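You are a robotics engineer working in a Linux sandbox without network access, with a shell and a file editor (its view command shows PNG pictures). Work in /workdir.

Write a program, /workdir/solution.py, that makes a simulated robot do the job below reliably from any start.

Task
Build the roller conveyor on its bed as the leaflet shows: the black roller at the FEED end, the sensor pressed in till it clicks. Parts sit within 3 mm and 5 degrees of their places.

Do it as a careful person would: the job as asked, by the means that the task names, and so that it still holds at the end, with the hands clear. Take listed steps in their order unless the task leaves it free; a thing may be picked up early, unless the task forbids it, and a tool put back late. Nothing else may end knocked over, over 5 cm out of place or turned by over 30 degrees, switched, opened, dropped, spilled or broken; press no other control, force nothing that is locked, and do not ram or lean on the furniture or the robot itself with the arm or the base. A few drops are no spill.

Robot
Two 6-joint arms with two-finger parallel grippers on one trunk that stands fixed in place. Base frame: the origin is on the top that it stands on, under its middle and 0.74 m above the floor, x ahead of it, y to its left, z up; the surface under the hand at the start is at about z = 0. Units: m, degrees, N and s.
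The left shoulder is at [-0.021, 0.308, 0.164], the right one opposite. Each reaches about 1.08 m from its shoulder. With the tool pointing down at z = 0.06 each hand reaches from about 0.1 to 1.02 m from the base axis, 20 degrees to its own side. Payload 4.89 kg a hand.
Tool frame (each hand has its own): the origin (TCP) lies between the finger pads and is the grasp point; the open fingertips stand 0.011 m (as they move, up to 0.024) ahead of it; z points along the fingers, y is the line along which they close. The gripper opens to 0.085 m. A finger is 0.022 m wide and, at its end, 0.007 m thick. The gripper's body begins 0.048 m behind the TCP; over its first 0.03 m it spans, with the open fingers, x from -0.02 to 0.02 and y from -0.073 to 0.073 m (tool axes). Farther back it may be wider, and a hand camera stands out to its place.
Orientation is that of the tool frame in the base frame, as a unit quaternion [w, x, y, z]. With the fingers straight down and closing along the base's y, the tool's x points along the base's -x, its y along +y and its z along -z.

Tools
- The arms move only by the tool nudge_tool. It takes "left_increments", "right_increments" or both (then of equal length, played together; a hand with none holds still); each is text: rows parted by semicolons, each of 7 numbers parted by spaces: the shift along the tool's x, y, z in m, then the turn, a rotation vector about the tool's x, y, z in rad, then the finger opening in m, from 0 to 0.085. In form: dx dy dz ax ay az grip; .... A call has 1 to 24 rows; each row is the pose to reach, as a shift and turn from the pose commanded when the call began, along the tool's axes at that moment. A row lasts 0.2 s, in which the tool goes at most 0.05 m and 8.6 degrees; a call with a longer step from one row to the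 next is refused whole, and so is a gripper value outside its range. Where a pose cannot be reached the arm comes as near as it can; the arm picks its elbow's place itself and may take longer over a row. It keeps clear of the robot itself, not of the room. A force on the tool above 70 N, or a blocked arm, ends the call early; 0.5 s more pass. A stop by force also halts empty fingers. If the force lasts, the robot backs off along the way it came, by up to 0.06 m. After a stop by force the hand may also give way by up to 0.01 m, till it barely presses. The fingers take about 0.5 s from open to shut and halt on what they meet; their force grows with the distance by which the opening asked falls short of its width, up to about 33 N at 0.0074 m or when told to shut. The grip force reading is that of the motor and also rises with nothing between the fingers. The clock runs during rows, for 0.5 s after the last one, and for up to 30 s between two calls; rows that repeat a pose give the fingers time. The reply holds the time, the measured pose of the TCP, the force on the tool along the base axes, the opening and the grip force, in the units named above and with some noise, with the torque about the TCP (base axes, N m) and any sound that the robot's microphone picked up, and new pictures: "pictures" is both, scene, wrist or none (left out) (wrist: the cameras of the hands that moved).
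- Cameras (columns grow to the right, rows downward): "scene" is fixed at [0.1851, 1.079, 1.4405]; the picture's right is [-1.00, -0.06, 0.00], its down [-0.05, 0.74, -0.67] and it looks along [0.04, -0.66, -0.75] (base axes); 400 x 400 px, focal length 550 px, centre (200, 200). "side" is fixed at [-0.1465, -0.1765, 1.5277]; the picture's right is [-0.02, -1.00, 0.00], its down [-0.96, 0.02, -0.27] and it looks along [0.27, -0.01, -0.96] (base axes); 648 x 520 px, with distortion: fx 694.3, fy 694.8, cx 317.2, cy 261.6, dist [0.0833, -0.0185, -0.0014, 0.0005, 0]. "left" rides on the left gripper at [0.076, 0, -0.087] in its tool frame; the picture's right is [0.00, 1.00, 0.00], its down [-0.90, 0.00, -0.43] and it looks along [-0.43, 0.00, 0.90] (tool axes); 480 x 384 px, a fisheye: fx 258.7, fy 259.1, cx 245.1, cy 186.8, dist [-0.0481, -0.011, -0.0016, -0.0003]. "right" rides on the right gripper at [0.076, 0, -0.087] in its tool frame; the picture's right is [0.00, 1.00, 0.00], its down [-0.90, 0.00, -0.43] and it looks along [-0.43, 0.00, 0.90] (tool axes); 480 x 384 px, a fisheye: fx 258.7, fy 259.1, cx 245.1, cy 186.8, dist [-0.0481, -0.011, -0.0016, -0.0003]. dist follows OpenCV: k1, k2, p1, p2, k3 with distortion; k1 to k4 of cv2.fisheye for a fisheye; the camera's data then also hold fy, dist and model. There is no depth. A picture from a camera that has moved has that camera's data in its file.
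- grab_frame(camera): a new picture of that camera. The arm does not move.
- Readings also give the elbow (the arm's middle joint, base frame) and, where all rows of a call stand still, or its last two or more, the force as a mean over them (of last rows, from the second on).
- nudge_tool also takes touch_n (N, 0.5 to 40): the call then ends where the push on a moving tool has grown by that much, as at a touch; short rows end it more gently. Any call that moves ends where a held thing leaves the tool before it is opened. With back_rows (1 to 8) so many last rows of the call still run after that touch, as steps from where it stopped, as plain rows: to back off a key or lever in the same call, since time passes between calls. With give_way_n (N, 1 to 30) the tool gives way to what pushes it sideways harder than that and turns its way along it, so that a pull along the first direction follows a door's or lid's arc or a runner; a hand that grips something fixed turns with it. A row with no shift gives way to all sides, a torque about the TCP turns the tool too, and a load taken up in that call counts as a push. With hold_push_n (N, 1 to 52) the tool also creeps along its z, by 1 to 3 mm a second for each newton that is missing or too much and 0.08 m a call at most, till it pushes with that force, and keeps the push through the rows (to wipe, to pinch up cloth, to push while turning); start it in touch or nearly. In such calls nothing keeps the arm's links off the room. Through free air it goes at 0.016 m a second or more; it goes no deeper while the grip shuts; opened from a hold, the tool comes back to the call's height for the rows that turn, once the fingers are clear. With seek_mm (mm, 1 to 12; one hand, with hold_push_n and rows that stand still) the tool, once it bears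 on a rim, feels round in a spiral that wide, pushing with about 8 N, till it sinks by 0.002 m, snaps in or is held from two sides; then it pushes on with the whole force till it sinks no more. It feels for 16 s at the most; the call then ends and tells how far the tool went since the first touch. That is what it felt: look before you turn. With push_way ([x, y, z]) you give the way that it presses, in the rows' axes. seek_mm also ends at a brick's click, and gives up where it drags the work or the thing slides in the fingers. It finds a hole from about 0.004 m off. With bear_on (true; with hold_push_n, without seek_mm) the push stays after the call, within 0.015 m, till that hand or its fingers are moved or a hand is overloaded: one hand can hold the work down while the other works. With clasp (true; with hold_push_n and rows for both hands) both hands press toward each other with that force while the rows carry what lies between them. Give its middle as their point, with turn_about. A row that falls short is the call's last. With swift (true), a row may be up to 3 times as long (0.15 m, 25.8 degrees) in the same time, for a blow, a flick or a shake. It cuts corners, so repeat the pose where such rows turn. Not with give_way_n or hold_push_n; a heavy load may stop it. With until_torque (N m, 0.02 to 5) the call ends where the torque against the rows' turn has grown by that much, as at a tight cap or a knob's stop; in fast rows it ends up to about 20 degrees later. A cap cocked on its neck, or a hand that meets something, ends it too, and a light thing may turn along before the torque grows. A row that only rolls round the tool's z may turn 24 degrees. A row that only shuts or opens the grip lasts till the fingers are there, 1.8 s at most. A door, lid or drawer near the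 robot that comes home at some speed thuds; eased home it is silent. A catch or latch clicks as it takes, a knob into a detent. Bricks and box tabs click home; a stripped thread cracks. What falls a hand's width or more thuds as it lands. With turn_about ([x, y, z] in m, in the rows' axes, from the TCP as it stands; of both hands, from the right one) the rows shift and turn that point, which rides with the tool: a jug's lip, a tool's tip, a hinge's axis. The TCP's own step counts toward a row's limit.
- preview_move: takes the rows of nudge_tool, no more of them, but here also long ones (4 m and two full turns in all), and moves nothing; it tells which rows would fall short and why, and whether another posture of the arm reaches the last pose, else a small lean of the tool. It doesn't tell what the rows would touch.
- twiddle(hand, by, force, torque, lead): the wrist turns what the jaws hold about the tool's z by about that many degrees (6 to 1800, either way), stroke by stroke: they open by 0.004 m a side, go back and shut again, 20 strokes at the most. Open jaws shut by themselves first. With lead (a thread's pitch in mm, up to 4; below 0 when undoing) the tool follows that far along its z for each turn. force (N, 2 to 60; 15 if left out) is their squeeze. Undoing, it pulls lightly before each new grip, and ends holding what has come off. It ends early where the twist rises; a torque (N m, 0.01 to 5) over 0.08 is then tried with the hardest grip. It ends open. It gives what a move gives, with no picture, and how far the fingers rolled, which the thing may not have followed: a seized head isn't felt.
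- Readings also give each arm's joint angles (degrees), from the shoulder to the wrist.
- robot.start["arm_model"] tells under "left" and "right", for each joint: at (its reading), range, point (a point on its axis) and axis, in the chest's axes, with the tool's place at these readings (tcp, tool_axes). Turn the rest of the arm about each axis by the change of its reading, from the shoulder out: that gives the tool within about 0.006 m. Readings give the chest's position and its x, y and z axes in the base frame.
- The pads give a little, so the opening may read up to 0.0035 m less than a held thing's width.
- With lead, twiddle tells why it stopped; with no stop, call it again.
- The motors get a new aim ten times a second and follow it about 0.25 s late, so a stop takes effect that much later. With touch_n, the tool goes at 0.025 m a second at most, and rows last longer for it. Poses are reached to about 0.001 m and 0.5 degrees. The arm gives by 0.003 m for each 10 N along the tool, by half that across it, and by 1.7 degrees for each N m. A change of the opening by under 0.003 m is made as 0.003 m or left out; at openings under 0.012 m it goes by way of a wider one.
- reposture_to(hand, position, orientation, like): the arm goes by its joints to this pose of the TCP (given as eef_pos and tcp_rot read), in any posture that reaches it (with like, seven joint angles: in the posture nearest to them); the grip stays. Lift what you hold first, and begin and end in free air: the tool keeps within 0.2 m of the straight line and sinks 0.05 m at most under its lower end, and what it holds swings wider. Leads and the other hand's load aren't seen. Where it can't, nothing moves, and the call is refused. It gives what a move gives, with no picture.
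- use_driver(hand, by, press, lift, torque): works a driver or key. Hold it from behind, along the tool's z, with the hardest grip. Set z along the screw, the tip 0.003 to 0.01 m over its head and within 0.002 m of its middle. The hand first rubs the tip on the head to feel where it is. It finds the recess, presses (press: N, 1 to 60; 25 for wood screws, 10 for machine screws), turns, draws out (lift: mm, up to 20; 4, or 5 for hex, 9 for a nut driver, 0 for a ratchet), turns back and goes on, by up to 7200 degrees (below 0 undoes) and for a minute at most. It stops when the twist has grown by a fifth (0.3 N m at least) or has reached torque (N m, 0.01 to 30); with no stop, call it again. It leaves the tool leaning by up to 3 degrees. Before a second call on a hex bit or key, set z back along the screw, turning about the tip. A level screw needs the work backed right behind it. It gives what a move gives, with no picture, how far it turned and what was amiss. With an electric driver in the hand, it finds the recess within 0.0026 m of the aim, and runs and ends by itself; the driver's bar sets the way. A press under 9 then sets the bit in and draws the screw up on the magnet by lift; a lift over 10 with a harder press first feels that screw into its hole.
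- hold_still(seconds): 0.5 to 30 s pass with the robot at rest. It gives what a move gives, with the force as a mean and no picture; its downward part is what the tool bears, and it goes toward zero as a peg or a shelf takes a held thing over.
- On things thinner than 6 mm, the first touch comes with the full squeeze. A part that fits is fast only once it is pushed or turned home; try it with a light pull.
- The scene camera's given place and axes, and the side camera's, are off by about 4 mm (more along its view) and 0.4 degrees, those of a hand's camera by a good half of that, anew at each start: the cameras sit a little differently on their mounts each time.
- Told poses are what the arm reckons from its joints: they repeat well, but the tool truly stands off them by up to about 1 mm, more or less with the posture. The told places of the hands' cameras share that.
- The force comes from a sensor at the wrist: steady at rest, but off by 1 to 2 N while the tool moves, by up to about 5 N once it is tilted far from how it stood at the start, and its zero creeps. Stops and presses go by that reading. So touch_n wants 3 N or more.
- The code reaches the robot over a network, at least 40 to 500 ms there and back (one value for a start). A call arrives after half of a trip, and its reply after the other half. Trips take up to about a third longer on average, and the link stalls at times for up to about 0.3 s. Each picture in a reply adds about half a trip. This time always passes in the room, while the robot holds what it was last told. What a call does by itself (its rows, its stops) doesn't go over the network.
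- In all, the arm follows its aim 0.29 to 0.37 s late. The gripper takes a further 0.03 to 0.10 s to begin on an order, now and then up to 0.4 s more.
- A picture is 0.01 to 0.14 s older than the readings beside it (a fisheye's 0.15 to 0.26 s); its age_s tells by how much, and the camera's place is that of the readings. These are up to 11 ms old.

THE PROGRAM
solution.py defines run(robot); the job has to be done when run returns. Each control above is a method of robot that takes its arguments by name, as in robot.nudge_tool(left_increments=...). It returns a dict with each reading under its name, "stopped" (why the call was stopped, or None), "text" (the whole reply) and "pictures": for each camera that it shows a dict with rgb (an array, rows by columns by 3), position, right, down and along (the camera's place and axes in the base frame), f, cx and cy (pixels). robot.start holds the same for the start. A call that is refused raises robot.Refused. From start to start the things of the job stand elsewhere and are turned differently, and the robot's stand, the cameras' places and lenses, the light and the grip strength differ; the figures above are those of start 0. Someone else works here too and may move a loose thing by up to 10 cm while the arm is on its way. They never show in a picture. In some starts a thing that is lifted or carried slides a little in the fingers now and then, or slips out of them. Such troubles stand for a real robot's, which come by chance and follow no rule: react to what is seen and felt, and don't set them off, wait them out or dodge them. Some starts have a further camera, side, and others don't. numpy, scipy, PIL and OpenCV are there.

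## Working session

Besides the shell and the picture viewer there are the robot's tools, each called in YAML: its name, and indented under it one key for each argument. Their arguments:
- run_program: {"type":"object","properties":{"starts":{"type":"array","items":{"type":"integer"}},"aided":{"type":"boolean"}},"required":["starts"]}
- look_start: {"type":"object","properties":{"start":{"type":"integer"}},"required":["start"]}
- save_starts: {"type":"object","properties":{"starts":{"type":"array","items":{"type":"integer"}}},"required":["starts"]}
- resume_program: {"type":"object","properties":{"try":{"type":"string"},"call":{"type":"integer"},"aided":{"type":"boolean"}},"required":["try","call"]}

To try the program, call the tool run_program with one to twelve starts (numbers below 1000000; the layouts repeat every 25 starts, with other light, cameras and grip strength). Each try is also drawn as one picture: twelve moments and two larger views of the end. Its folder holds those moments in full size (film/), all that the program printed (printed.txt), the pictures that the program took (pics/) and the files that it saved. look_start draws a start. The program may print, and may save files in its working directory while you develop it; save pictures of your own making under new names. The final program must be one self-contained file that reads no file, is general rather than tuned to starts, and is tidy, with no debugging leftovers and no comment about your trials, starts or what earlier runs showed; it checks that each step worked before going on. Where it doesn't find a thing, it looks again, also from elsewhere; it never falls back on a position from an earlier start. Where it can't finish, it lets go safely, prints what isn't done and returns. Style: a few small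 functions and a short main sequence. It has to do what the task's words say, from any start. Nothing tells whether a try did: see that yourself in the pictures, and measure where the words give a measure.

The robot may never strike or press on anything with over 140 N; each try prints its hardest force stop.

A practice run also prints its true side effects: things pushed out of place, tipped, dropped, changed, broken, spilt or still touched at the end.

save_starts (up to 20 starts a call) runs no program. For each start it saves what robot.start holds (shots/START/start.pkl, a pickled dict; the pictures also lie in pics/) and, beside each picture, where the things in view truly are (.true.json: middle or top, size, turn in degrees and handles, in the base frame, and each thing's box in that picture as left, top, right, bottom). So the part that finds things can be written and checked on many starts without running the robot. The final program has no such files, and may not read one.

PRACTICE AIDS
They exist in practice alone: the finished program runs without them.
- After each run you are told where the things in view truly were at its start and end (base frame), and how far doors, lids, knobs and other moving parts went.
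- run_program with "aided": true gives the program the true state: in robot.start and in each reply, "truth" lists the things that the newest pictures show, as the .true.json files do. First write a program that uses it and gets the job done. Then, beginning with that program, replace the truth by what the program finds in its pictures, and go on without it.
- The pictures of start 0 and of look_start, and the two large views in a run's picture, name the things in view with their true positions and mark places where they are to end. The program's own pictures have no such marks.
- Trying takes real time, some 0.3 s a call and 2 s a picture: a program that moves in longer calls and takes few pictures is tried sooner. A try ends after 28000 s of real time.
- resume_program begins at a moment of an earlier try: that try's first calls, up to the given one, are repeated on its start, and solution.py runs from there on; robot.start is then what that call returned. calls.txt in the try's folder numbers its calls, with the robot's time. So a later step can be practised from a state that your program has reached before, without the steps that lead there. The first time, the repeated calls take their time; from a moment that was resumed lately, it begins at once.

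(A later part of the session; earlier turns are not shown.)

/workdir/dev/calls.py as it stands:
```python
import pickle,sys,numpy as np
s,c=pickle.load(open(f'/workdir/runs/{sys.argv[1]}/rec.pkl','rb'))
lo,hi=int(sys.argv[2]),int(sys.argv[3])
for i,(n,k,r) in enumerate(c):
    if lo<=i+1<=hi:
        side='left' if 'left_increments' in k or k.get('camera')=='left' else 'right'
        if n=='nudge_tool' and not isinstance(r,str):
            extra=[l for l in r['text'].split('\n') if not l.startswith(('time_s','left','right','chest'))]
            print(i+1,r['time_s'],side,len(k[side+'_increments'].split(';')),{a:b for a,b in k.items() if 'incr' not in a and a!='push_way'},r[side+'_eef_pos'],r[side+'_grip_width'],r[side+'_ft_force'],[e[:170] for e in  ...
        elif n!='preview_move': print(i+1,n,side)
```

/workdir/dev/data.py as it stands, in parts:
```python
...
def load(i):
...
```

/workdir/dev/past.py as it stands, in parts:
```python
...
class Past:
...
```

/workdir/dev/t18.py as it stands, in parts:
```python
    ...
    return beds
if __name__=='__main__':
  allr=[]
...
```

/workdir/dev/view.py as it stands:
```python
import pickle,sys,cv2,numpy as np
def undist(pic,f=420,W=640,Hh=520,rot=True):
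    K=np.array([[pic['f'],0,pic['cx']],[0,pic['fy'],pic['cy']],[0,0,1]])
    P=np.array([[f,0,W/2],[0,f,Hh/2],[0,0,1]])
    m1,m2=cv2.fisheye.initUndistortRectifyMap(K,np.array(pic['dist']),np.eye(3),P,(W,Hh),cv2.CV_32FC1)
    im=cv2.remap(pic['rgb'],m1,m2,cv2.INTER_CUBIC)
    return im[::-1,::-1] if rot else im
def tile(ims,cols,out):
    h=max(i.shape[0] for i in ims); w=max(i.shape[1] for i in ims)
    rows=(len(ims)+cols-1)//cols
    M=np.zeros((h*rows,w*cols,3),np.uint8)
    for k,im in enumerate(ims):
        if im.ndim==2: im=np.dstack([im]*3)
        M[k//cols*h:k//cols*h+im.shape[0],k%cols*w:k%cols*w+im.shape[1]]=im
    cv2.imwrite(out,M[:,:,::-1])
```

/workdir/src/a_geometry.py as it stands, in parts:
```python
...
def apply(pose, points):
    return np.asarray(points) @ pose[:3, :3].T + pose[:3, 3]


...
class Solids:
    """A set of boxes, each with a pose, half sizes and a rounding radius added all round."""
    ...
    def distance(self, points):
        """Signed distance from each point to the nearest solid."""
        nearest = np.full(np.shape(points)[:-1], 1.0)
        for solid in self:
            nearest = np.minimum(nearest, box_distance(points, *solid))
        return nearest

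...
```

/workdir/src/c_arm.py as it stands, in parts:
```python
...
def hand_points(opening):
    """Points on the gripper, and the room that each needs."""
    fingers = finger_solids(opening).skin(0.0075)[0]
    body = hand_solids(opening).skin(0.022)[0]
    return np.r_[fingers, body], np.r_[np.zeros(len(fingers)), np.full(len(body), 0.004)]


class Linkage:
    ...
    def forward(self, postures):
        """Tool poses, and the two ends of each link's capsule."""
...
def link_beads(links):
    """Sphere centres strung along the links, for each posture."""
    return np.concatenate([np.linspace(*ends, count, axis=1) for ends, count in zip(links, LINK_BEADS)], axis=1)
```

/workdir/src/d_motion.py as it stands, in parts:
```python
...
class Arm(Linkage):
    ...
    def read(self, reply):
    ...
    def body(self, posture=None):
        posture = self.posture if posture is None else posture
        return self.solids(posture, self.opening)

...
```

run_program:
  starts: [26,28,46]

```text
start 26: the program ran to its end; ended at 940 s after 508 calls; force stops 0; side effects: none; picture: runs/019_start26/film.png
truly, at the start (base frame, m): side frame middle [0.412, -0.357, 0.039], turned -75.0 degrees; guide rail middle [0.155, -0.292, 0.008], turned 91.0 degrees; side frame middle [0.464, -0.342, 0.039], turned -75.0 degrees; guide rail middle [0.283, -0.375, 0.008], turned -68.0 degrees; drive roller middle [0.265, 0.262, 0.018], turned -83.0 degrees; roller middle [0.27, 0.222, 0.018], turned -83.0 degrees; roller middle [0.275, 0.183, 0.018], turned -83.0 degrees; roller middle [0.063, 0.307, 0.012], turned 93.0 degrees; roller middle [0.254, 0.341, 0.018], turned -83.0 degrees; roller middle [0.26, 0.302, 0.018], turned -83.0 degrees; sensor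 arch middle [0.564, 0.307, 0.058], turned -26.0 degrees; end stop middle [0.476, 0.018, 0.044], turned -25.0 degrees; counting sensor middle [0.367, 0.171, 0.012], turned 50.0 degrees; leaflet middle [0.636, -0.023, 0.133], turned -90.0 degrees; slotted block middle [0.476, 0.018, 0.009], turned -25.0 degrees; arch stand middle [0.41, 0.315, 0.009], turned 0.0 degrees
truly, at the end (base frame, m): side frame middle [0.35, -0.049, 0.043], turned 90.0 degrees; guide rail middle [0.27, -0.049, 0.07], turned 90.0 degrees; side frame middle [0.27, -0.049, 0.043], turned 90.0 degrees; guide rail middle [0.35, -0.049, 0.07], turned -90.0 degrees; drive roller middle [0.309, 0.051, 0.051], turned -90.0 degrees; roller middle [0.31, -0.069, 0.051], turned -90.0 degrees; roller middle [0.309, 0.011, 0.051], turned -90.0 degrees; roller middle [0.311, -0.149, 0.051], turned 90.0 degrees; roller middle [0.311, -0.11, 0.051], turned 90.0 degrees; roller middle [0.31, -0.03, 0.051], turned 90.0 degrees; sensor arch middle [0.31, -0.09, 0.07], turned -90.0 degrees; end stop middle [0.31, -0.196, 0.048], turned -90.0 degrees; counting sensor middle [0.31, -0.09, 0.135], turned 90.0 degrees; frame rack middle [0.438, -0.349, 0.009], turned -75.0 degrees; arch stand middle [0.41, 0.315, 0.009], turned 0.0 degrees
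1, -0.0, -0.1] 0.5 support 0.91
sensor
      #452      #455    look sensor [0.366 0.171 0.013] 0.12 2 [([0.3669, 0.1706, 0.0126], 0.88)]
    lookalikes [0.88, 0.54, 0.62]
      #459    dot [np.float32(0.8632581)]
  left lean 15/75 0.046 0.046 0.3 [-0.016  0.     0.006]
      #463    hover [0.2, 0.3, 0.2, -0.5, 0.1, -0.3] support 0.88
    confirm sensor support 0.89 share 0.56
    down [0.1, 0.3, -0.2, -0.0, -0.2, -0.2] [0.1 1.7 0.9]
    grip 0.0239 [0.0, 0.3, -0.3, 0.1, 0.0, 0.0] [1.  1.2 1.3]
      #468    in hand [-0.3, 0.0, -0.5, -0.0, -0.2, 0.0] support 0.85 best 0.85
      #472    in hand [-0.2, -0.0, 1.2, -0.0, -3.0, 0.0] support 0.74 best 0.74
    bed [-1.3, -0.2, 0.2, 0.0, 0.0, -0.1] 0.90
    lowered [0.4 0.2 7.6] [0.3 4.4 0.1]
    pressed [0.2 0.1 7.6] [0.9 5.2 9.2]
    sought [-4.6 -4.1  4.4] [10.2  4.9 11.4] 2.1715
      #481    in hand [0.0, -0.0, 0.1, -0.0, -0.1, 0.0] support 0.74 best 0.74
    bed [0.3, -0.0, 0.1, 0.0, -0.0, -0.1] 0.88
    lowered [0.1 0.1 7.5] [0.1 5.2 0.5]
    pressed [-0.1  0.6  7.3] [ 0.7  6.1 13.8]
    STOP left stopped in row 3 (left hand): it sank and bears again, or is held from two sides; the commanded pose is now the measured one [ 0.3075 -0.073   0.1459] 0.0239
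    sought [-2.4 -1.   3.2] [1.6 5.1 0.9] 1.8745
      #489    bed [-0.3, -0.3, -0.0, 0.0, 0.0, -0.0] 0.89
    placed sensor [-0.3, 0.1, -0.2, 0.0, -0.0, 0.0] 0.4 support 0.96
    NOTE heard: snap
      #503      #506    bed [1.0, 0.2, -0.1, -0.0, -0.0, 0.1] 0.87
    placed side frame [0.7, 0.0, 0.1, 0.0, -0.0, -0.0] 0.8 support 0.84
    placed side frame [0.2, 0.2, -0.1, -0.2, -0.1, -0.1] 0.6 support 0.75
    placed black roller [0.9, -0.4, -0.6, 0.0, 0.1, -0.0] 1.2 support 0.88
    placed silver roller [0.2, -0.1, 0.1, 0.0, 0.1, -0.1] 0.3 support 0.63
    placed silver roller [-0.4, 0.3, 0.2, -0.0, -0.0, -0.1] 0.6 support 0.71
    placed silver roller [-0.1, -0.0, -0.1, 0.0, 0.0, -0.1] 0.2 support 0.76
    placed silver roller [-0.7, 0.8, -0.4, -0.0, 0.0, -0.0] 1.2 support 0.60
    placed silver roller [-0.2, 0.1, -0.2, -0.0, 0.0, 0.1] 0.4 support 0.56
    placed guide rail [0.1, 0.1, 0.1, -0.1, -0.1, 0.1] 0.4 support 0.89
    placed guide rail [0.4, 0.2, -0.0, 0.1, 0.1, 0.1] 0.6 support 0.94
    placed end stop [-0.5, -0.2, -1.1, -0.1, 0.1, -0.0] 1.3 support 0.94
    placed sensor arch [-0.7, -0.2, -0.3, 0.0, 0.3, -0.2] 1.0 support 0.83
    placed sensor [0.1, 0.3, -0.2, -0.2, -0.1, -0.0] 0.4 support 0.95
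The conveyor is built and the sensor has clicked.

start 28: the program ran to its end; ended at 861 s after 507 calls; force stops 0; side effects: none; picture: runs/019_start28/film.png
truly, at the start (base frame, m): side frame middle [0.386, -0.353, 0.039], turned -113.0 degrees; guide rail middle [0.134, -0.069, 0.008], turned 62.0 degrees; side frame middle [0.436, -0.375, 0.039], turned -113.0 degrees; guide rail middle [0.228, -0.362, 0.008], turned -60.0 degrees; drive roller middle [0.23, 0.252, 0.018], turned -83.0 degrees; roller middle [0.235, 0.212, 0.018], turned -83.0 degrees; roller middle [0.24, 0.173, 0.018], turned -83.0 degrees; roller middle [0.273, 0.466, 0.012], turned -36.0 degrees; roller middle [0.22, 0.331, 0.018], turned -83.0 degrees; roller middle [0.225, 0.292, 0.018], turned -83.0 degrees; sensor arch middle [0.478, 0.36, 0.013], turned -10.0 degrees; end stop middle [0.45, 0.044, 0.044], turned 11.0 degrees; counting sensor middle [0.435, 0.222, 0.012], turned 3.0 degrees; leaflet middle [0.627, 0.038, 0.133], turned -91.0 degrees; slotted block middle [0.45, 0.044, 0.009], turned 11.0 degrees; frame rack middle [0.411, -0.364, 0.009], turned -113.0 degrees
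truly, at the end (base frame, m): side frame middle [0.27, -0.05, 0.043], turned -90.0 degrees; guide rail middle [0.137, -0.066, 0.006], turned 64.0 degrees; side frame middle [0.35, -0.05, 0.043], turned -90.0 degrees; guide rail middle [0.35, -0.05, 0.07], turned -90.0 degrees; drive roller middle [0.309, 0.05, 0.051], turned -89.0 degrees; roller middle [0.31, -0.11, 0.051], turned 90.0 degrees; roller middle [0.311, 0.01, 0.051], turned -90.0 degrees; roller middle [0.31, -0.15, 0.051], turned -90.0 degrees; roller middle [0.311, -0.03, 0.051], turned 91.0 degrees; roller middle [0.311, -0.07, 0.051], turned 90.0 degrees; sensor arch middle [0.478, 0.36, 0.013], turned -10.0 degrees; end stop middle [0.45, 0.044, 0.044], turned 11.0 degrees; counting sensor middle [0.435, 0.222, 0.012], turned 3.0 degrees; arch stand middle [0.384, 0.358, 0.009], turned -10.0 degrees; frame rack middle [0.411, -0.364, 0.009], turned -113.0 degrees
ld fall short: row 24 (row 24: the arm would meet the other arm; short by 0.004 m and 0.0 degrees; no clear posture reaches the last pose from here; it does with the tool turned by [-7.0, 13.0, 0.0] degrees about the base axes)
    preview: left hand would fall short: row 18 (row 18: the arm would meet the other arm; short by 0.004 m and 0.0 degrees; no clear posture reaches the last pose from here; it does with the tool turned by [-7.0, 13.0, 0.0] degrees about the base axes)
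    route: none [0.04       0.02126779] [0.04       0.03230734] [ 17. -14.  91.   0.  -0.   0.] [-69.  55.  47.   0.  -3.   9.]
  left lean 3/0 0.034 0.034 0.3 [-0.04   0.     0.031]
      #453    hover [0.3, -0.0, 0.9, -0.2, -0.6, 0.0] support 0.88
    confirm guide rail support 0.82 share 0.98
    down [0.2, 0.2, 0.3, -0.1, 0.2, 0.1] [0.7 0.5 0.9]
    grip 0.0123 [0.5, 0.2, 0.3, -0.0, -0.2, 0.1] [0.5 0.6 1.5]
      #458    in hand [-0.0, 0.5, -0.0, -0.0, 0.0, 0.1] support 1.00 best 1.00
      #461    in hand [0.0, 0.2, -0.3, -0.0, 0.1, -0.1] support 1.00 best 1.00
    bed [0.9, -0.3, 0.0, -0.0, 0.0, 0.1] 0.79
    lowered [ 0.5 -0.5  3. ] [0.9 0.4 1.5]
      #467    bed [-0.2, 0.0, 0.0, -0.0, 0.0, -0.0] 0.78
    placed guide rail [-0.1, 0.1, 0.6, -0.0, 0.0, 0.1] 0.6 support 0.92
guide rail
      #472      #475    look guide rail [ 0.137 -0.067  0.006] 0.19 2 [([0.1373, -0.0666, 0.0082], 1.0)]
    lookalikes [1.0, 0.52]
Setback: no guide rail can be taken to its seat.
      #478      #481    look guide rail [ 0.137 -0.067  0.008] 0.19 2 [([0.1368, -0.0665, 0.0061], 0.98)]
    lookalikes [0.98, 0.46]
Setback: no guide rail can be taken to its seat.
      #484      #487    look guide rail [ 0.137 -0.067  0.006] 0.19 2 [([0.1369, -0.0668, 0.007], 0.98)]
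    lookalikes [0.98, 0.46]
Setback: no guide rail can be taken to its seat.
      #490      #493    look guide rail [ 0.137 -0.067  0.007] 0.19 2 [([0.1374, -0.0668, 0.0074], 0.87)]
    lookalikes [0.87, 0.46]
Setback: no guide rail can be taken to its seat.
      #496      #499    look guide rail [ 0.137 -0.067  0.007] 0.19 2 [([0.137, -0.0667, 0.0067], 0.97)]
    lookalikes [0.97, 0.47]
Setback: no guide rail can be taken to its seat.
      #502      #505    look guide rail [ 0.137 -0.067  0.007] 0.19 2 [([0.1373, -0.0668, 0.0085], 0.94)]
    lookalikes [0.94, 0.47]
Setback: no guide rail can be taken to its seat.
Stopped: no guide rail can be taken to its seat. Not done: guide rail, end stop, sensor arch, sensor, the sensor's click.

start 46: the program ran to its end; ended at 653 s after 326 calls; force stops 0; side effects: none; picture: runs/019_start46/film.png
truly, at the start (base frame, m): side frame middle [0.354, -0.267, 0.039], turned -90.0 degrees; guide rail middle [-0.018, -0.178, 0.008], turned -63.0 degrees; side frame middle [0.408, -0.267, 0.039], turned -90.0 degrees; guide rail middle [0.094, -0.213, 0.008], turned 81.0 degrees; drive roller middle [0.216, 0.357, 0.018], turned -92.0 degrees; roller middle [0.215, 0.317, 0.018], turned -92.0 degrees; roller middle [0.214, 0.277, 0.018], turned -92.0 degrees; roller middle [0.073, 0.558, 0.012], turned -133.0 degrees; roller middle [0.219, 0.437, 0.018], turned -92.0 degrees; roller middle [0.218, 0.397, 0.018], turned -92.0 degrees; sensor arch middle [0.427, 0.365, 0.058], turned -28.0 degrees; end stop middle [0.413, 0.119, 0.044], turned -10.0 degrees; counting sensor middle [0.409, 0.213, 0.012], turned 47.0 degrees; leaflet middle [0.559, 0.004, 0.133], turned -89.0 degrees; frame rack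 middle [0.381, -0.267, 0.009], turned -90.0 degrees; slotted block middle [0.413, 0.119, 0.009], turned -10.0 degrees
truly, at the end (base frame, m): side frame middle [0.3, 0.05, 0.043], turned -90.0 degrees; guide rail middle [-0.018, -0.178, 0.008], turned -63.0 degrees; side frame middle [0.22, 0.05, 0.043], turned -90.0 degrees; guide rail middle [0.094, -0.213, 0.008], turned 81.0 degrees; drive roller middle [0.26, 0.15, 0.051], turned 90.0 degrees; roller middle [0.261, 0.07, 0.051], turned -90.0 degrees; roller middle [0.261, 0.11, 0.051], turned -90.0 degrees; roller middle [0.073, 0.558, 0.012], turned -133.0 degrees; roller middle [0.26, 0.03, 0.051], turned 90.0 degrees; roller middle [0.218, 0.397, 0.018], turned -92.0 degrees; sensor arch middle [0.427, 0.365, 0.058], turned -28.0 degrees; end stop middle [0.413, 0.119, 0.044], turned -10.0 degrees; counting sensor middle [0.409, 0.213, 0.012], turned 47.0 degrees; arch stand middle [0.404, 0.414, 0.009], turned 21.0 degrees; frame rack middle [0.381, -0.267, 0.009], turned -90.0 degrees
 about the base axes)
    preview: right hand would fall short: row 24 (row 24: the arm would meet the other arm; short by 0.004 m and 0.0 degrees; no clear posture reaches the last pose from here; it does with the tool turned by [0.0, 15.0, 0.0] degrees about the base axes)
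    preview: right hand would fall short: row 24 (row 24: the arm would meet the other arm; short by 0.004 m and 0.0 degrees; no clear posture reaches the last pose from here; it does with the tool turned by [0.0, 15.0, 0.0] degrees about the base axes)
    route: none [0.04       0.03567376] [0.04       0.03632372] [-18. -15.  92.  -0.   0.   0.] [ 69.  54.  50.   0.   0. 110.]
  right lean 0/0 0.046 0.0285 0.3 [ 0.014 -0.     0.023]
      #299    hover [-0.1, 0.2, -0.2, -0.0, -0.7, -0.6] support 0.63
    confirm silver roller support 0.31 share 0.54
Setback: the silver roller is no longer where it was seen.
      #305      #308    look silver roller [0.218 0.397 0.017] 0.14 2 [([0.218, 0.3974, 0.0172], 0.74)]
    lookalikes [0.74]
  right lean 0/0 0.046 0.0285 0.3 [ 0.014 -0.     0.019]
    preview: right hand would fall short: row 24 (row 24: the arm would meet the other arm; short by 0.007 m and 0.0 degrees; no clear posture reaches the last pose from here; it does with the tool turned by [0.0, 15.0, 0.0] degrees about the base axes)
    preview: right hand would fall short: row 24 (row 24: the arm would meet the other arm; short by 0.007 m and 0.0 degrees; no clear posture reaches the last pose from here; it does with the tool turned by [0.0, 15.0, 0.0] degrees about the base axes)
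    preview: right hand would fall short: row 24 (row 24: the arm would meet the other arm; short by 0.007 m and 0.0 degrees; no clear posture reaches the last pose from here; it does with the tool turned by [0.0, 15.0, 0.0] degrees about the base axes)
    route: none [0.04       0.03544044] [0.04       0.03632372] [-17. -14.  91.  -0.   0.  -0.] [ 69.  54.  50.   0.   0. 110.]
  right lean 0/0 0.046 0.0285 0.3 [ 0.014 -0.     0.023]
      #319    hover [-0.1, -0.0, 0.2, -0.0, -1.0, -0.6] support 0.64
    confirm silver roller support 0.37 share 0.52
    down [0.4, -0.5, -4.1, 0.1, -0.2, -0.2] [0.  0.4 0.3]
    grip 0.0464 [0.4, -0.5, -4.1, 0.1, -0.2, -0.2] [0.  0.4 0.3]
Setback: the fingers did not get hold of the silver roller.
Stopped: the fingers did not get hold of the silver roller. Not done: silver roller, silver roller, guide rail, guide rail, end stop, sensor arch, sensor, the sensor's click.
```

```bash
cd /workdir/dev; python brief.py 019_start26 019_start28 019_start46 | grep -v "^.*Setback: no guide" | cut -c1-200 | awk '!(/preview/ && c++>3)' | head -90
```

```text
== 019_start26
77 [side fra] lowered [-0.5  0.2 10.3] [ 0.3  0.5 -1. ]
77 [side fra] pressed [-0.6  0.3  4.4] [-0.1  0.5 -0.6]
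77 [side fra] STOP right stopped in row 3 (right hand): it sank and bears again, or is held from two sides; the commanded pose is now the measured one [ 0.35   -0.0491  0.0596] 0.0101
77 [side fra] sought [-0.2  1.   1.1] [-0.7 -1.1  2.3] 0.1752
183 [silver r] in hand [-0.5, 0.1, -1.2, -0.0, 2.6, -0.0] support 0.69 best 0.69
237 [silver r] in hand [-0.4, 0.2, -0.3, -0.0, 0.0, 0.0] support 0.45 best 0.53
241 [silver r] in hand [-0.3, -0.0, -1.1, 0.0, 2.6, -0.2] support 0.64 best 0.64
255 [silver r] preview: left hand would fall short: row 10 (row 10: the arm would meet the robot's body; short by 0.007 m and 0.0 degrees; no clear posture reaches the last pose from he
255 [silver r] preview: left hand would fall short: row 11 (row 11: the arm would meet the robot's body; short by 0.007 m and 0.0 degrees; no clear posture reaches the last pose from he
255 [silver r] preview: left hand would fall short: row 12 (row 12: the arm would meet the robot's body; short by 0.007 m and 0.0 degrees; no clear posture reaches the last pose from he
255 [silver r] route: none [0.04       0.02669053] [0.04       0.02169686] [-85. -27. 141.  20. -23.  43.] [-58. -25. 150.  27. -14.  64.]
255 [silver r] preview: left hand would fall short: row 10 (row 10: the arm would meet the robot's body; short by 0.011 m and 0.0 degrees; no clear posture reaches the last pose from he
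255 [silver r] route: none [0.04       0.02729765] [0.04       0.02298127] [-85. -28. 142.  20. -23.  43.] [-58. -25. 149.  27. -14.  64.]
255 [silver r] route: none [0.04       0.02669053] [0.04       0.02169686] [-85. -28. 142.  20. -23.  43.] [ -58.  -25.  150.   27.  -14. -116.]
255 [silver r] route: none [0.04       0.02729765] [0.04       0.02298127] [-85. -28. 142.  20. -23.  43.] [ -58.  -25.  149.   27.  -14. -116.]
255 [silver r] route: none [0.04       0.02669053] [0.04       0.02169686] [-85. -28. 142.  20. -23.  43.] [-58. -25. 150.  27. -14.  64.]
255 [silver r] route: none [0.04       0.02729765] [0.04       0.02298127] [-85. -28. 142.  20. -23.  43.] [-58. -25. 149.  27. -14.  64.]
255 [silver r] route: none [0.04      0.0370876] [0.04       0.02040742] [-85. -28. 142.  20. -23.  43.] [-76. -21. 149.  27. -20.  80.]
255 [silver r] route: none [0.04       0.02669053] [0.04       0.02169686] [-85. -28. 142.  20. -23.  43.] [ -58.  -25.  150.   27.  -14. -116.]
255 [silver r] Setback: no silver roller can be taken to its seat.
293 [silver r] route: none [0.04      0.0269223] [0.04       0.02173598] [-85. -26. 142.  20. -22.  44.] [-59. -25. 150.  27. -14.  64.]
293 [silver r] route: none [0.04       0.02752836] [0.04       0.02302035] [-85. -26. 142.  20. -22.  44.] [-59. -25. 149.  27. -14.  65.]
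293 [silver r] route: none [0.04      0.0269223] [0.04       0.02173598] [-85. -26. 142.  20. -22.  44.] [ -59.  -25.  150.   27.  -14. -116.]
293 [silver r] route: none [0.04       0.02752836] [0.04       0.02302035] [-85. -26. 142.  20. -22.  44.] [ -59.  -25.  149.   27.  -14. -115.]
293 [silver r] route: none [0.04      0.0269223] [0.04       0.02173598] [-85. -26. 142.  20. -22.  44.] [-59. -25. 150.  27. -14.  64.]
293 [silver r] route: none [0.04       0.02752836] [0.04       0.02302035] [-85. -26. 142.  20. -22.  44.] [-59. -25. 149.  27. -14.  65.]
293 [silver r] route: none [0.04      0.0269223] [0.04       0.02173598] [-85. -26. 142.  20. -22.  44.] [ -59.  -25.  150.   27.  -14. -116.]
385 [guide ra] in hand [-4.2, 0.1, 7.4, -0.2, 0.1, 0.2] support 0.83 best 0.85
388 [guide ra] in hand [0.3, -0.2, -0.5, 0.4, -6.7, -0.6] support 0.67 best 0.70
413 [end stop] in hand [-0.8, 0.2, 8.7, -0.2, -0.5, 0.1] support 0.72 best 0.77
472 [sensor] in hand [-0.2, -0.0, 1.2, -0.0, -3.0, 0.0] support 0.74 best 0.74
472 [sensor] lowered [0.4 0.2 7.6] [0.3 4.4 0.1]
472 [sensor] pressed [0.2 0.1 7.6] [0.9 5.2 9.2]
472 [sensor] sought [-4.6 -4.1  4.4] [10.2  4.9 11.4] 2.1715
481 [sensor] lowered [0.1 0.1 7.5] [0.1 5.2 0.5]
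481 [sensor] pressed [-0.1  0.6  7.3] [ 0.7  6.1 13.8]
481 [sensor] STOP left stopped in row 3 (left hand): it sank and bears again, or is held from two sides; the commanded pose is now the measured one [ 0.3075 -0.073   0.1459] 0.0239
481 [sensor] sought [-2.4 -1.   3.2] [1.6 5.1 0.9] 1.8745
489 [sensor] NOTE heard: snap
506 [sensor] The conveyor is built and the sensor has clicked.
== 019_start28
150 [silver r] in hand [-0.1, 0.5, -0.2, -0.1, -0.1, 0.2] support 0.45 best 0.53
174 [silver r] confirm silver roller support 0.46 share 0.33
174 [silver r] down [-0.1, -0.5, -12.2, -0.2, -0.0, -0.2] [-0.2  0.   1.2]
174 [silver r] Setback: the fingers did not get hold of the silver roller.
199 [silver r] in hand [-0.4, 0.5, -4.0, -0.0, 3.1, 0.1] support 0.76 best 0.76
226 [silver r] STOP left stopped in row 5 (left hand): the held thing left the tool; the commanded pose is now the measured one [0.263  0.2361 0.1274] 0.0
226 [silver r] Setback: the silver roller slipped out of the fingers.
251 [silver r] in hand [-0.3, 0.2, -1.2, -0.0, 2.7, -0.1] support 0.63 best 0.63
269 [silver r] confirm silver roller support 0.42 share 0.55
269 [silver r] STOP left stopped in row 8 (left hand): the held thing left the tool; the commanded pose is now the measured one [0.2354 0.2131 0.0663] 0.0
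269 [silver r] Setback: the silver roller slipped out of the fingers.
285 [silver r] confirm silver roller support 0.48 share 0.52
309 [silver r] confirm silver roller support 0.22 share 0.48
309 [silver r] Setback: the silver roller is no longer where it was seen.
319 [silver r] confirm silver roller support 0.38 share 0.52
324 [silver r] in hand [0.0, 0.0, 0.2, -0.0, 0.0, -0.0] support 0.21 best 0.23
354 [guide ra] STOP left stopped in row 5 (left hand): the held thing left the tool; the commanded pose is now the measured one [ 0.1683 -0.1091  0.1148] 0.0
354 [guide ra] Setback: the guide rail slipped out of the fingers.
378 [guide ra] route: none [0.04       0.02012427] [0.04       0.03229725] [ 17. -14.  91.   0.  -0.   0.] [-69.  55.  48.   0.  -3.   9.]
378 [guide ra] route: none [0.04       0.02012427] [0.04       0.03229725] [ 17. -14.  91.   0.  -0.   0.] [-69.  55.  48.   0.  -3.   9.]
378 [guide ra] route: none [0.04       0.02030929] [0.04      0.0352925] [ 17. -14.  91.   0.  -0.   0.] [-69.  55.  48.   0.  -3.   9.]
378 [guide ra] route: none [0.04       0.02030929] [0.04      0.0352925] [ 17. -14.  91.   0.  -0.   0.] [-69.  55.  48.   0.  -3.   9.]
378 [guide ra] route: none [0.04       0.02108951] [0.04       0.02799578] [ 17. -14.  91.   0.  -0.   0.] [-69.  63.  30.  15.  -1.   9.]
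378 [guide ra] route: none [0.04       0.02035892] [0.04       0.03828774] [ 17. -14.  91.   0.  -0.   0.] [-69.  55.  48.   0.  -3.   9.]
378 [guide ra] route: none [0.04       0.02108951] [0.04       0.02799578] [ 17. -14.  91.   0.  -0.   0.] [-69.  63.  30.  15.  -1.   9.]
378 [guide ra] route: none [0.04       0.02193801] [0.04       0.03089447] [ 17. -14.  91.   0.  -0.   0.] [-69.  63.  30.  15.  -1.   9.]
425 [guide ra] down [-0.3, 0.1, -4.9, -0.1, -0.1, -0.4] [0.7 0.9 0.6]
425 [guide ra] Setback: the fingers did not get hold of the guide rail.
438 [guide ra] route: none [0.04       0.02126779] [0.04       0.03230734] [ 17. -14.  91.   0.  -0.   0.] [-69.  55.  47.   0.  -3.   9.]
438 [guide ra] route: none [0.04       0.02126779] [0.04       0.03230734] [ 17. -14.  91.   0.  -0.   0.] [-69.  55.  47.   0.  -3.   9.]
461 [guide ra] lowered [ 0.5 -0.5  3. ] [0.9 0.4 1.5]
505 [guide ra] Stopped: no guide rail can be taken to its seat. Not done: guide rail, end stop, sensor arch, sensor, the sensor's click.
== 019_start46
123 [black ro] in hand [-0.2, -0.4, -0.1, 0.0, -0.2, 0.3] support 0.54 best 0.62
153 [silver r] in hand [-0.2, -0.0, -1.2, 0.0, 2.4, 0.1] support 0.73 best 0.73
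153 [silver r] lowered [-0.3  0.6  3.1] [ 0.2 -1.2  0. ]
153 [silver r] pressed [0.  0.1 1.3] [-0.9  0.4  8.8]
197 [silver r] confirm silver roller support 0.37 share 0.50
197 [silver r] down [-0.2, 0.1, -2.9, -0.0, 0.1, 0.0] [-0.1 -0.1  1.3]
202 [silver r] in hand [-0.6, -0.1, -2.0, 0.0, -0.1, 0.1] support 0.54 best 0.56
206 [silver r] in hand [-0.3, -0.1, -0.2, 0.0, 0.2, -0.1] support 0.51 best 0.58
227 [silver r] confirm silver roller support 0.28 share 0.50
227 [silver r] Setback: the silver roller is no longer where it was seen.
243 [silver r] confirm silver roller support 0.28 share 0.58
243 [silver r] Setback: the silver roller is no longer where it was seen.
259 [silver r] confirm silver roller support 0.33 share 0.55
259 [silver r] Setback: the silver roller is no longer where it was seen.
275 [silver r] confirm silver roller support 0.36 share 0.53
```

View /workdir/runs/019_start28/film.png

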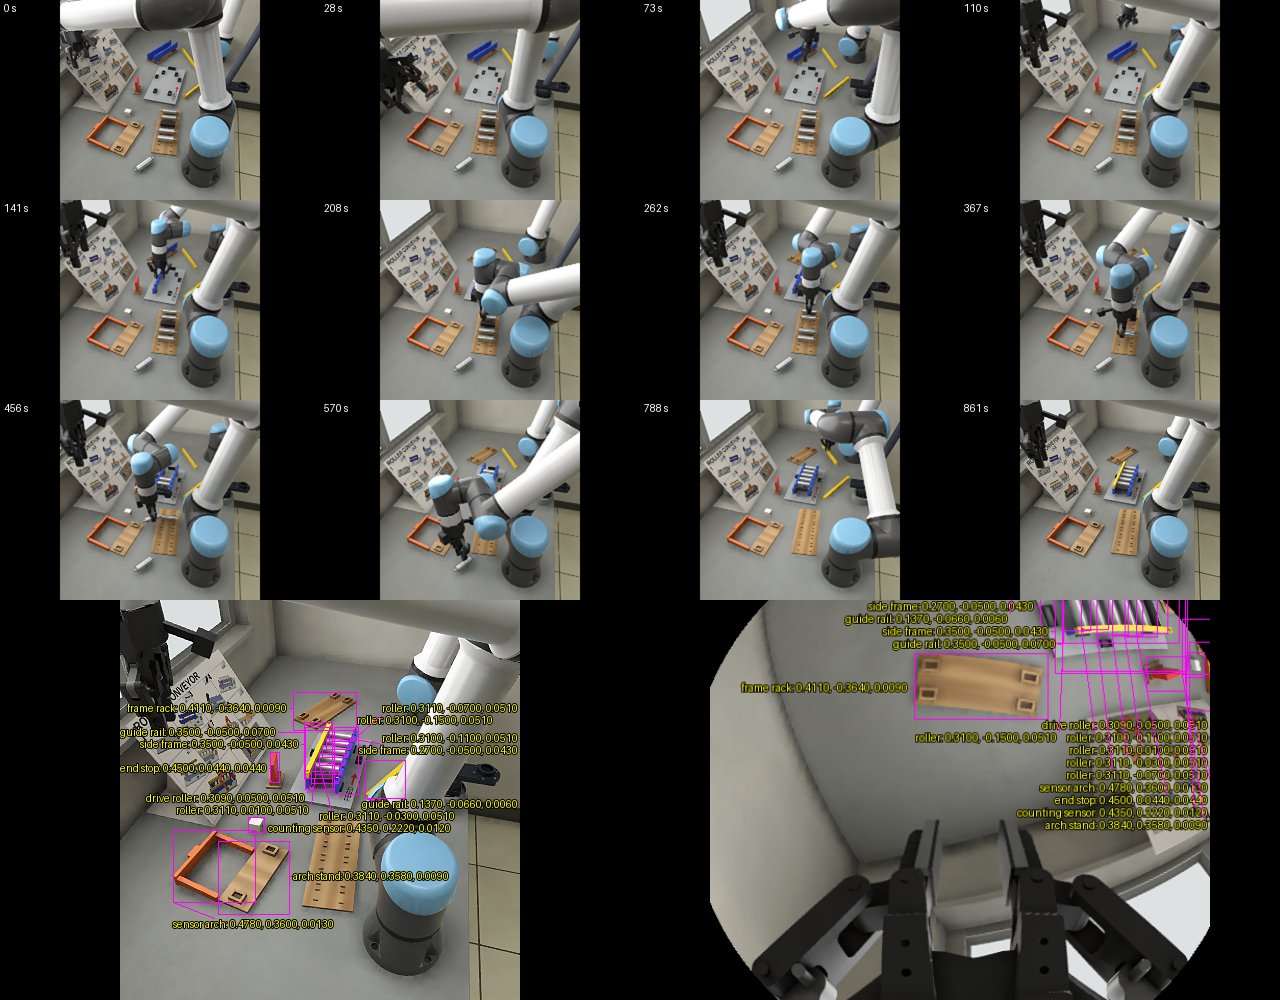

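```bash
cd /workdir/dev; python calls.py 019_start28 174 179; python calls.py 019_start28 425 430; python calls.py 019_start46 319 323;  python calls.py 019_start46 197 200; echo; python calls.py 019_start28 222 233;  python calls.py 019_start28 269 276; python calls.py 019_start28 349 358;  python brief.py 019_start46 | grep -v preview | sed -n '14,40p' | cut -c1-150
```

```text
174 grab_frame right
175 317.4 right 5 {'touch_n': 6} [0.2354, 0.333, 0.0666] 0.0288 [-0.6, 0.3, 0.1] []
176 319.6 right 11 {'touch_n': 6} [0.2342, 0.3338, 0.0485] 0.0288 [-0.2, 0.0, 1.2] []
177 321.2 right 4 {} [0.2342, 0.3338, 0.0486] 0.0288 [-0.3, 0.1, 1.1] []
178 322.5 right 8 {} [0.2341, 0.3337, 0.0536] 0.0288 [-0.3, 0.0, 0.1] []
425 grab_frame left
426 737.7 left 5 {'touch_n': 6} [0.245, -0.3977, 0.0599] 0.0341 [1.0, 1.0, 0.9] []
427 740.1 left 11 {'touch_n': 6} [0.2472, -0.3975, 0.0343] 0.0341 [0.7, 0.9, 0.6] []
428 741.7 left 4 {} [0.2472, -0.3976, 0.0345] 0.0341 [0.8, 0.8, 0.6] []
429 744.2 left 8 {} [0.2447, -0.3988, 0.0799] 0.0341 [0.5, 0.8, 0.2] []
319 grab_frame right
320 636.7 right 5 {'touch_n': 6} [0.2314, 0.3961, 0.0708] 0.0464 [-0.6, 0.4, 0.5] []
321 639.5 right 11 {'touch_n': 6} [0.2319, 0.3974, 0.0448] 0.0464 [0.0, 0.4, 0.3] []
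322 641.3 right 4 {} [0.2319, 0.3974, 0.0448] 0.0464 [0.0, 0.6, 0.2] []
323 643.8 right 8 {} [0.2309, 0.3973, 0.0895] 0.0464 [-0.4, 0.3, -0.3] []
197 grab_frame right
198 382.2 right 5 {'touch_n': 6} [0.2195, 0.4372, 0.0671] 0.0288 [0.4, 0.1, 0.7] []
199 385.4 right 11 {'touch_n': 6} [0.2193, 0.4372, 0.0396] 0.0288 [-0.1, -0.1, 1.3] []
200 387.3 right 4 {} [0.2193, 0.4371, 0.0396] 0.024 [-0.2, -0.4, 1.1] []

222 411.8 left 5 {'touch_n': 6} [0.2278, 0.2801, 0.0654] 0.0464 [0.6, 1.7, 0.9] []
223 414.6 left 10 {'touch_n': 6} [0.2259, 0.2873, 0.0367] 0.0464 [0.0, 1.5, 1.0] []
224 416.4 left 4 {} [0.2259, 0.2873, 0.0367] 0.024 [0.4, 1.4, 1.2] []
225 418.9 left 8 {} [0.2264, 0.2876, 0.0669] 0.024 [0.6, 1.8, -0.4] []
226 grab_frame left
228 421.3 left 20 {} [0.263, 0.2361, 0.1274] 0.0 [0.8, 1.8, 0.5] ['stopped in row 5 (left hand): the held thing left the tool; the commanded pose is now the measured one']
229 423.1 left 4 {} [0.2631, 0.2362, 0.1276] 0.0361 [0.5, 1.5, 0.2] []
230 425.6 left 8 {} [0.2636, 0.2269, 0.1717] 0.0361 [0.1, 1.4, -0.4] []
232 428.6 left 10 {} [0.285, 0.2611, 0.1545] 0.0361 [0.5, 1.0, 0.1] []
233 grab_frame left
269 grab_frame left
270 498.7 left 5 {'touch_n': 6} [0.2364, 0.2129, 0.0656] 0.046 [0.5, 1.3, 0.6] []
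271 501.5 left 10 {'touch_n': 6} [0.2356, 0.2134, 0.0363] 0.046 [0.6, 1.3, 0.2] []
272 503.3 left 4 {} [0.2356, 0.2133, 0.0364] 0.024 [0.1, 1.5, 0.8] []
273 505.6 left 8 {} [0.2354, 0.2131, 0.0663] 0.0 [1.1, 1.5, -0.8] ['stopped in row 8 (left hand): the held thing left the tool; the commanded pose is now the measured one']
274 507.7 left 4 {} [0.2353, 0.2131, 0.0662] 0.0361 [1.2, 1.6, -0.6] []
275 510.1 left 8 {} [0.2363, 0.2132, 0.1113] 0.0361 [0.6, 1.3, -0.9] []
349 grab_frame left
350 647.9 left 5 {'touch_n': 6} [0.1123, -0.1007, 0.0629] 0.0343 [0.6, 0.7, 0.6] []
351 650.7 left 10 {'touch_n': 6} [0.1136, -0.1025, 0.0332] 0.0343 [0.1, 0.5, 0.5] []
352 652.6 left 4 {} [0.1136, -0.1025, 0.0333] 0.0123 [0.2, 0.5, 0.6] []
353 655.0 left 8 {} [0.1137, -0.1024, 0.0636] 0.0123 [0.7, 0.5, -0.6] []
354 grab_frame left
356 657.3 left 15 {} [0.1683, -0.1091, 0.1148] 0.0 [0.3, 0.8, 0.1] ['stopped in row 5 (left hand): the held thing left the tool; the commanded pose is now the measured one']
357 659.2 left 4 {} [0.1685, -0.1091, 0.1148] 0.024 [0.3, 0.8, 0.2] []
358 661.6 left 8 {} [0.1656, -0.1064, 0.1598] 0.024 [0.5, 1.0, 0.7] []
259 [silver r] confirm silver roller support 0.33 share 0.55
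259 [silver r] Setback: the silver roller is no longer where it was seen.
275 [silver r] confirm silver roller support 0.36 share 0.53
275 [silver r] down [0.0, 0.1, -8.2, 0.2, 0.2, 0.2] [-0.3  0.2  0.4]
275 [silver r] Setback: the fingers did not get hold of the silver roller.
288 [silver r] route: none [0.04       0.03567376] [0.04       0.03632372] [-18. -15.  92.  -0.   0.   0.] [ 69.  54.  50.   0.   0. 110.]
299 [silver r] confirm silver roller support 0.31 share 0.54
299 [silver r] Setback: the silver roller is no longer where it was seen.
308 [silver r] route: none [0.04       0.03544044] [0.04       0.03632372] [-17. -14.  91.  -0.   0.  -0.] [ 69.  54.  50.   0.   0. 110.]
319 [silver r] confirm silver roller support 0.37 share 0.52
319 [silver r] down [0.4, -0.5, -4.1, 0.1, -0.2, -0.2] [0.  0.4 0.3]
319 [silver r] Setback: the fingers did not get hold of the silver roller.
319 [silver r] Stopped: the fingers did not get hold of the silver roller. Not done: silver roller, silver roller, guide rail, guide rail, end stop, s
```

```bash
cd /workdir/dev; python - <<'EOF'
import pickle
for run,ks in ('019_start28',(173,176,427)),('019_start46',(321,199)):
    s,c=pickle.load(open(f'/workdir/runs/{run}/rec.pkl','rb'))
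    for k in ks:
        n,kw,r=c[k-1]
        print(run,k,n,r.get('stopped'),[l for l in r['text'].split('\n') if not l.startswith(('chest','time')) and (not l.split(':')[0].startswith(('left_','right_')) or 'joint' in l)])
        if k==176: print(kw)
EOF
```

```text
019_start28 173 nudge_tool None ['left_joint angles: [-17.1, -14.1, 0.0, 91.6, 77.3, 90.0, 0.1]', 'right_joint angles: [66.7, 44.5, 0.0, 67.2, 111.5, 89.4, -119.9]', "right joints allow a turn about the tool's z of: [40.0, -50.0]"]
019_start28 176 nudge_tool None ['left_joint angles: [-17.1, -14.1, 0.0, 91.6, 77.3, 90.0, 0.1]', 'right_joint angles: [67.0, 46.4, 0.0, 68.7, 114.9, 89.9, -120.0]', 'right hand out of reach, approached as far as the arm can: row 7 (row 7: the arm would meet the other arm; short by 0.007 m and 0.0 degrees)', "right joints allow a turn about the tool's z of: [0.0, -20.0]"]
{'right_increments': '-0.00005 -0.00002 0.00189 -0.00016 0.00037 -0.00016 0.02850;-0.00014 -0.00007 0.00568 -0.00048 0.00110 -0.00048 0.02850;-0.00023 -0.00011 0.00946 -0.00081 0.00184 -0.00080 0.02850;-0.00032 -0.00015 0.01324 -0.00113 0.00258 -0.00111 0.02850;-0.00041 -0.00020 0.01703 -0.00145 0.00331 -0.00143 0.02850;-0.00050 -0.00024 0.02081 -0.00177 0.00405 -0.00175 0.02850;-0.00059 -0.00029 0.02460 -0.00209 0.00478 -0.00207 0.02850;-0.00068 -0.00033 0.02838 -0.00242 0.00552 -0.00239 0.02850;-0.00073 -0.00035 0.03027 -0.00258 0.00589 -0.00255 0.02850;-0.00073 -0.00035 0.03027 -0.00258 0.00589 -0.00255 0.02850;-0.00073 -0.00035 0.03027 -0.00258 0.00589 -0.00255 0.02850', 'touch_n': 6}
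019_start28 427 nudge_tool None ['left_joint angles: [69.0, 57.4, 0.0, 49.7, 106.6, 93.6, 9.1]', 'left hand out of reach, approached as far as the arm can: row 8 (row 8: the arm would meet the other arm; short by 0.004 m and 0.0 degrees)', 'right_joint angles: [-16.9, -13.9, 0.0, 91.3, 77.2, 90.4, 0.6]', "left joints allow a turn about the tool's z of: [180.0, 0.0]"]
019_start46 321 nudge_tool None ['left_joint angles: [-17.1, -14.3, 0.0, 91.8, 77.5, 90.2, 0.3]', 'right_joint angles: [69.1, 55.4, 0.0, 52.3, 108.0, 90.6, -108.8]', 'right hand out of reach, approached as far as the arm can: row 9 (row 9: the arm would meet the other arm; short by 0.004 m and 0.0 degrees)', "right joints allow a turn about the tool's z of: [100.0, 0.0]"]
019_start46 199 nudge_tool None ['left_joint angles: [-17.1, -14.6, 0.0, 91.9, 77.6, 90.2, 0.2]', 'right_joint angles: [70.5, 62.6, 0.0, 38.8, 101.3, 89.5, -107.8]', "right joints allow a turn about the tool's z of: [130.0, -60.0]"]
```

```bash
cd /workdir/dev; cat > t20.py <<'EOF'
from past import *
np.set_printoptions(precision=3,suppress=True,linewidth=200)
names='foot0 shoulder upper elbow fore wrist1 wrist2 flange FOOT'.split()
def report(arm,posture,opening):
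    tools,links=arm.forward(posture); pts,room=hand_points(round(opening,3)); hand=apply(tools[0],pts); beads=link_beads(links)[0]; R=np.repeat(LINK_RADII,LINK_BEADS); idx=np.repeat(range(8),LINK_BEADS)
    out=[]
    for j,s in enumerate(arm.other.body()):
        S=Solids(*s); d=S.distance(hand)-room; e=(S.distance(beads)-R)[3:]
        out+=[(d.min(),names[j] if j<9 else 'hand','hand',pts[d.argmin()]),(e.min(),names[j] if j<9 else 'hand',names[idx[3:][e.argmin()]],'')]
    d=MAST.distance(hand)-room; e=(MAST.distance(beads)-R)[3:]
    out+=[(d.min(),'mast','hand',pts[d.argmin()]),(e.min(),'mast',names[idx[3:][e.argmin()]],'')]
    return [(round(float(a)*1000),b,c,d) for a,b,c,d in sorted(out,key=lambda x:x[0])[:3]]
if __name__=='__main__':
  for run,ks in ('019_start28',(176,427)),('019_start46',(321,199)):
    P=Past(run); print([a.shoulder for a in P.cell.arms])
    for k in ks:
        n,kw,r=P.calls[k-1]
        for a in P.cell.arms: a.read(r)
        arm=P.cell.arms['right_increments' in kw]
        print(run,k,report(arm,arm.posture,arm.opening))
EOF
python t20.py
```

```text
[array([0.06 , 0.42 , 0.164]), array([ 0.06 , -0.42 ,  0.164])]
019_start28 176 [(20, 'shoulder', 'hand', array([-0.056,  0.017, -0.12 ])), (30, 'upper', 'hand', array([-0.056,  0.017, -0.12 ])), (37, 'upper', 'wrist2', '')]
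019_start28 427 [(21, 'shoulder', 'hand', array([ 0.098, -0.015, -0.126])), (30, 'upper', 'wrist2', ''), (32, 'upper', 'hand', array([ 0.098, -0.015, -0.126]))]
[array([0.06 , 0.42 , 0.164]), array([ 0.06 , -0.42 ,  0.164])]
019_start46 321 [(26, 'upper', 'wrist2', ''), (34, 'shoulder', 'hand', array([-0.056,  0.017, -0.12 ])), (48, 'mast', 'elbow', '')]
019_start46 199 [(31, 'mast', 'elbow', ''), (32, 'upper', 'wrist2', ''), (36, 'shoulder', 'hand', array([-0.056,  0.017, -0.12 ]))]
```

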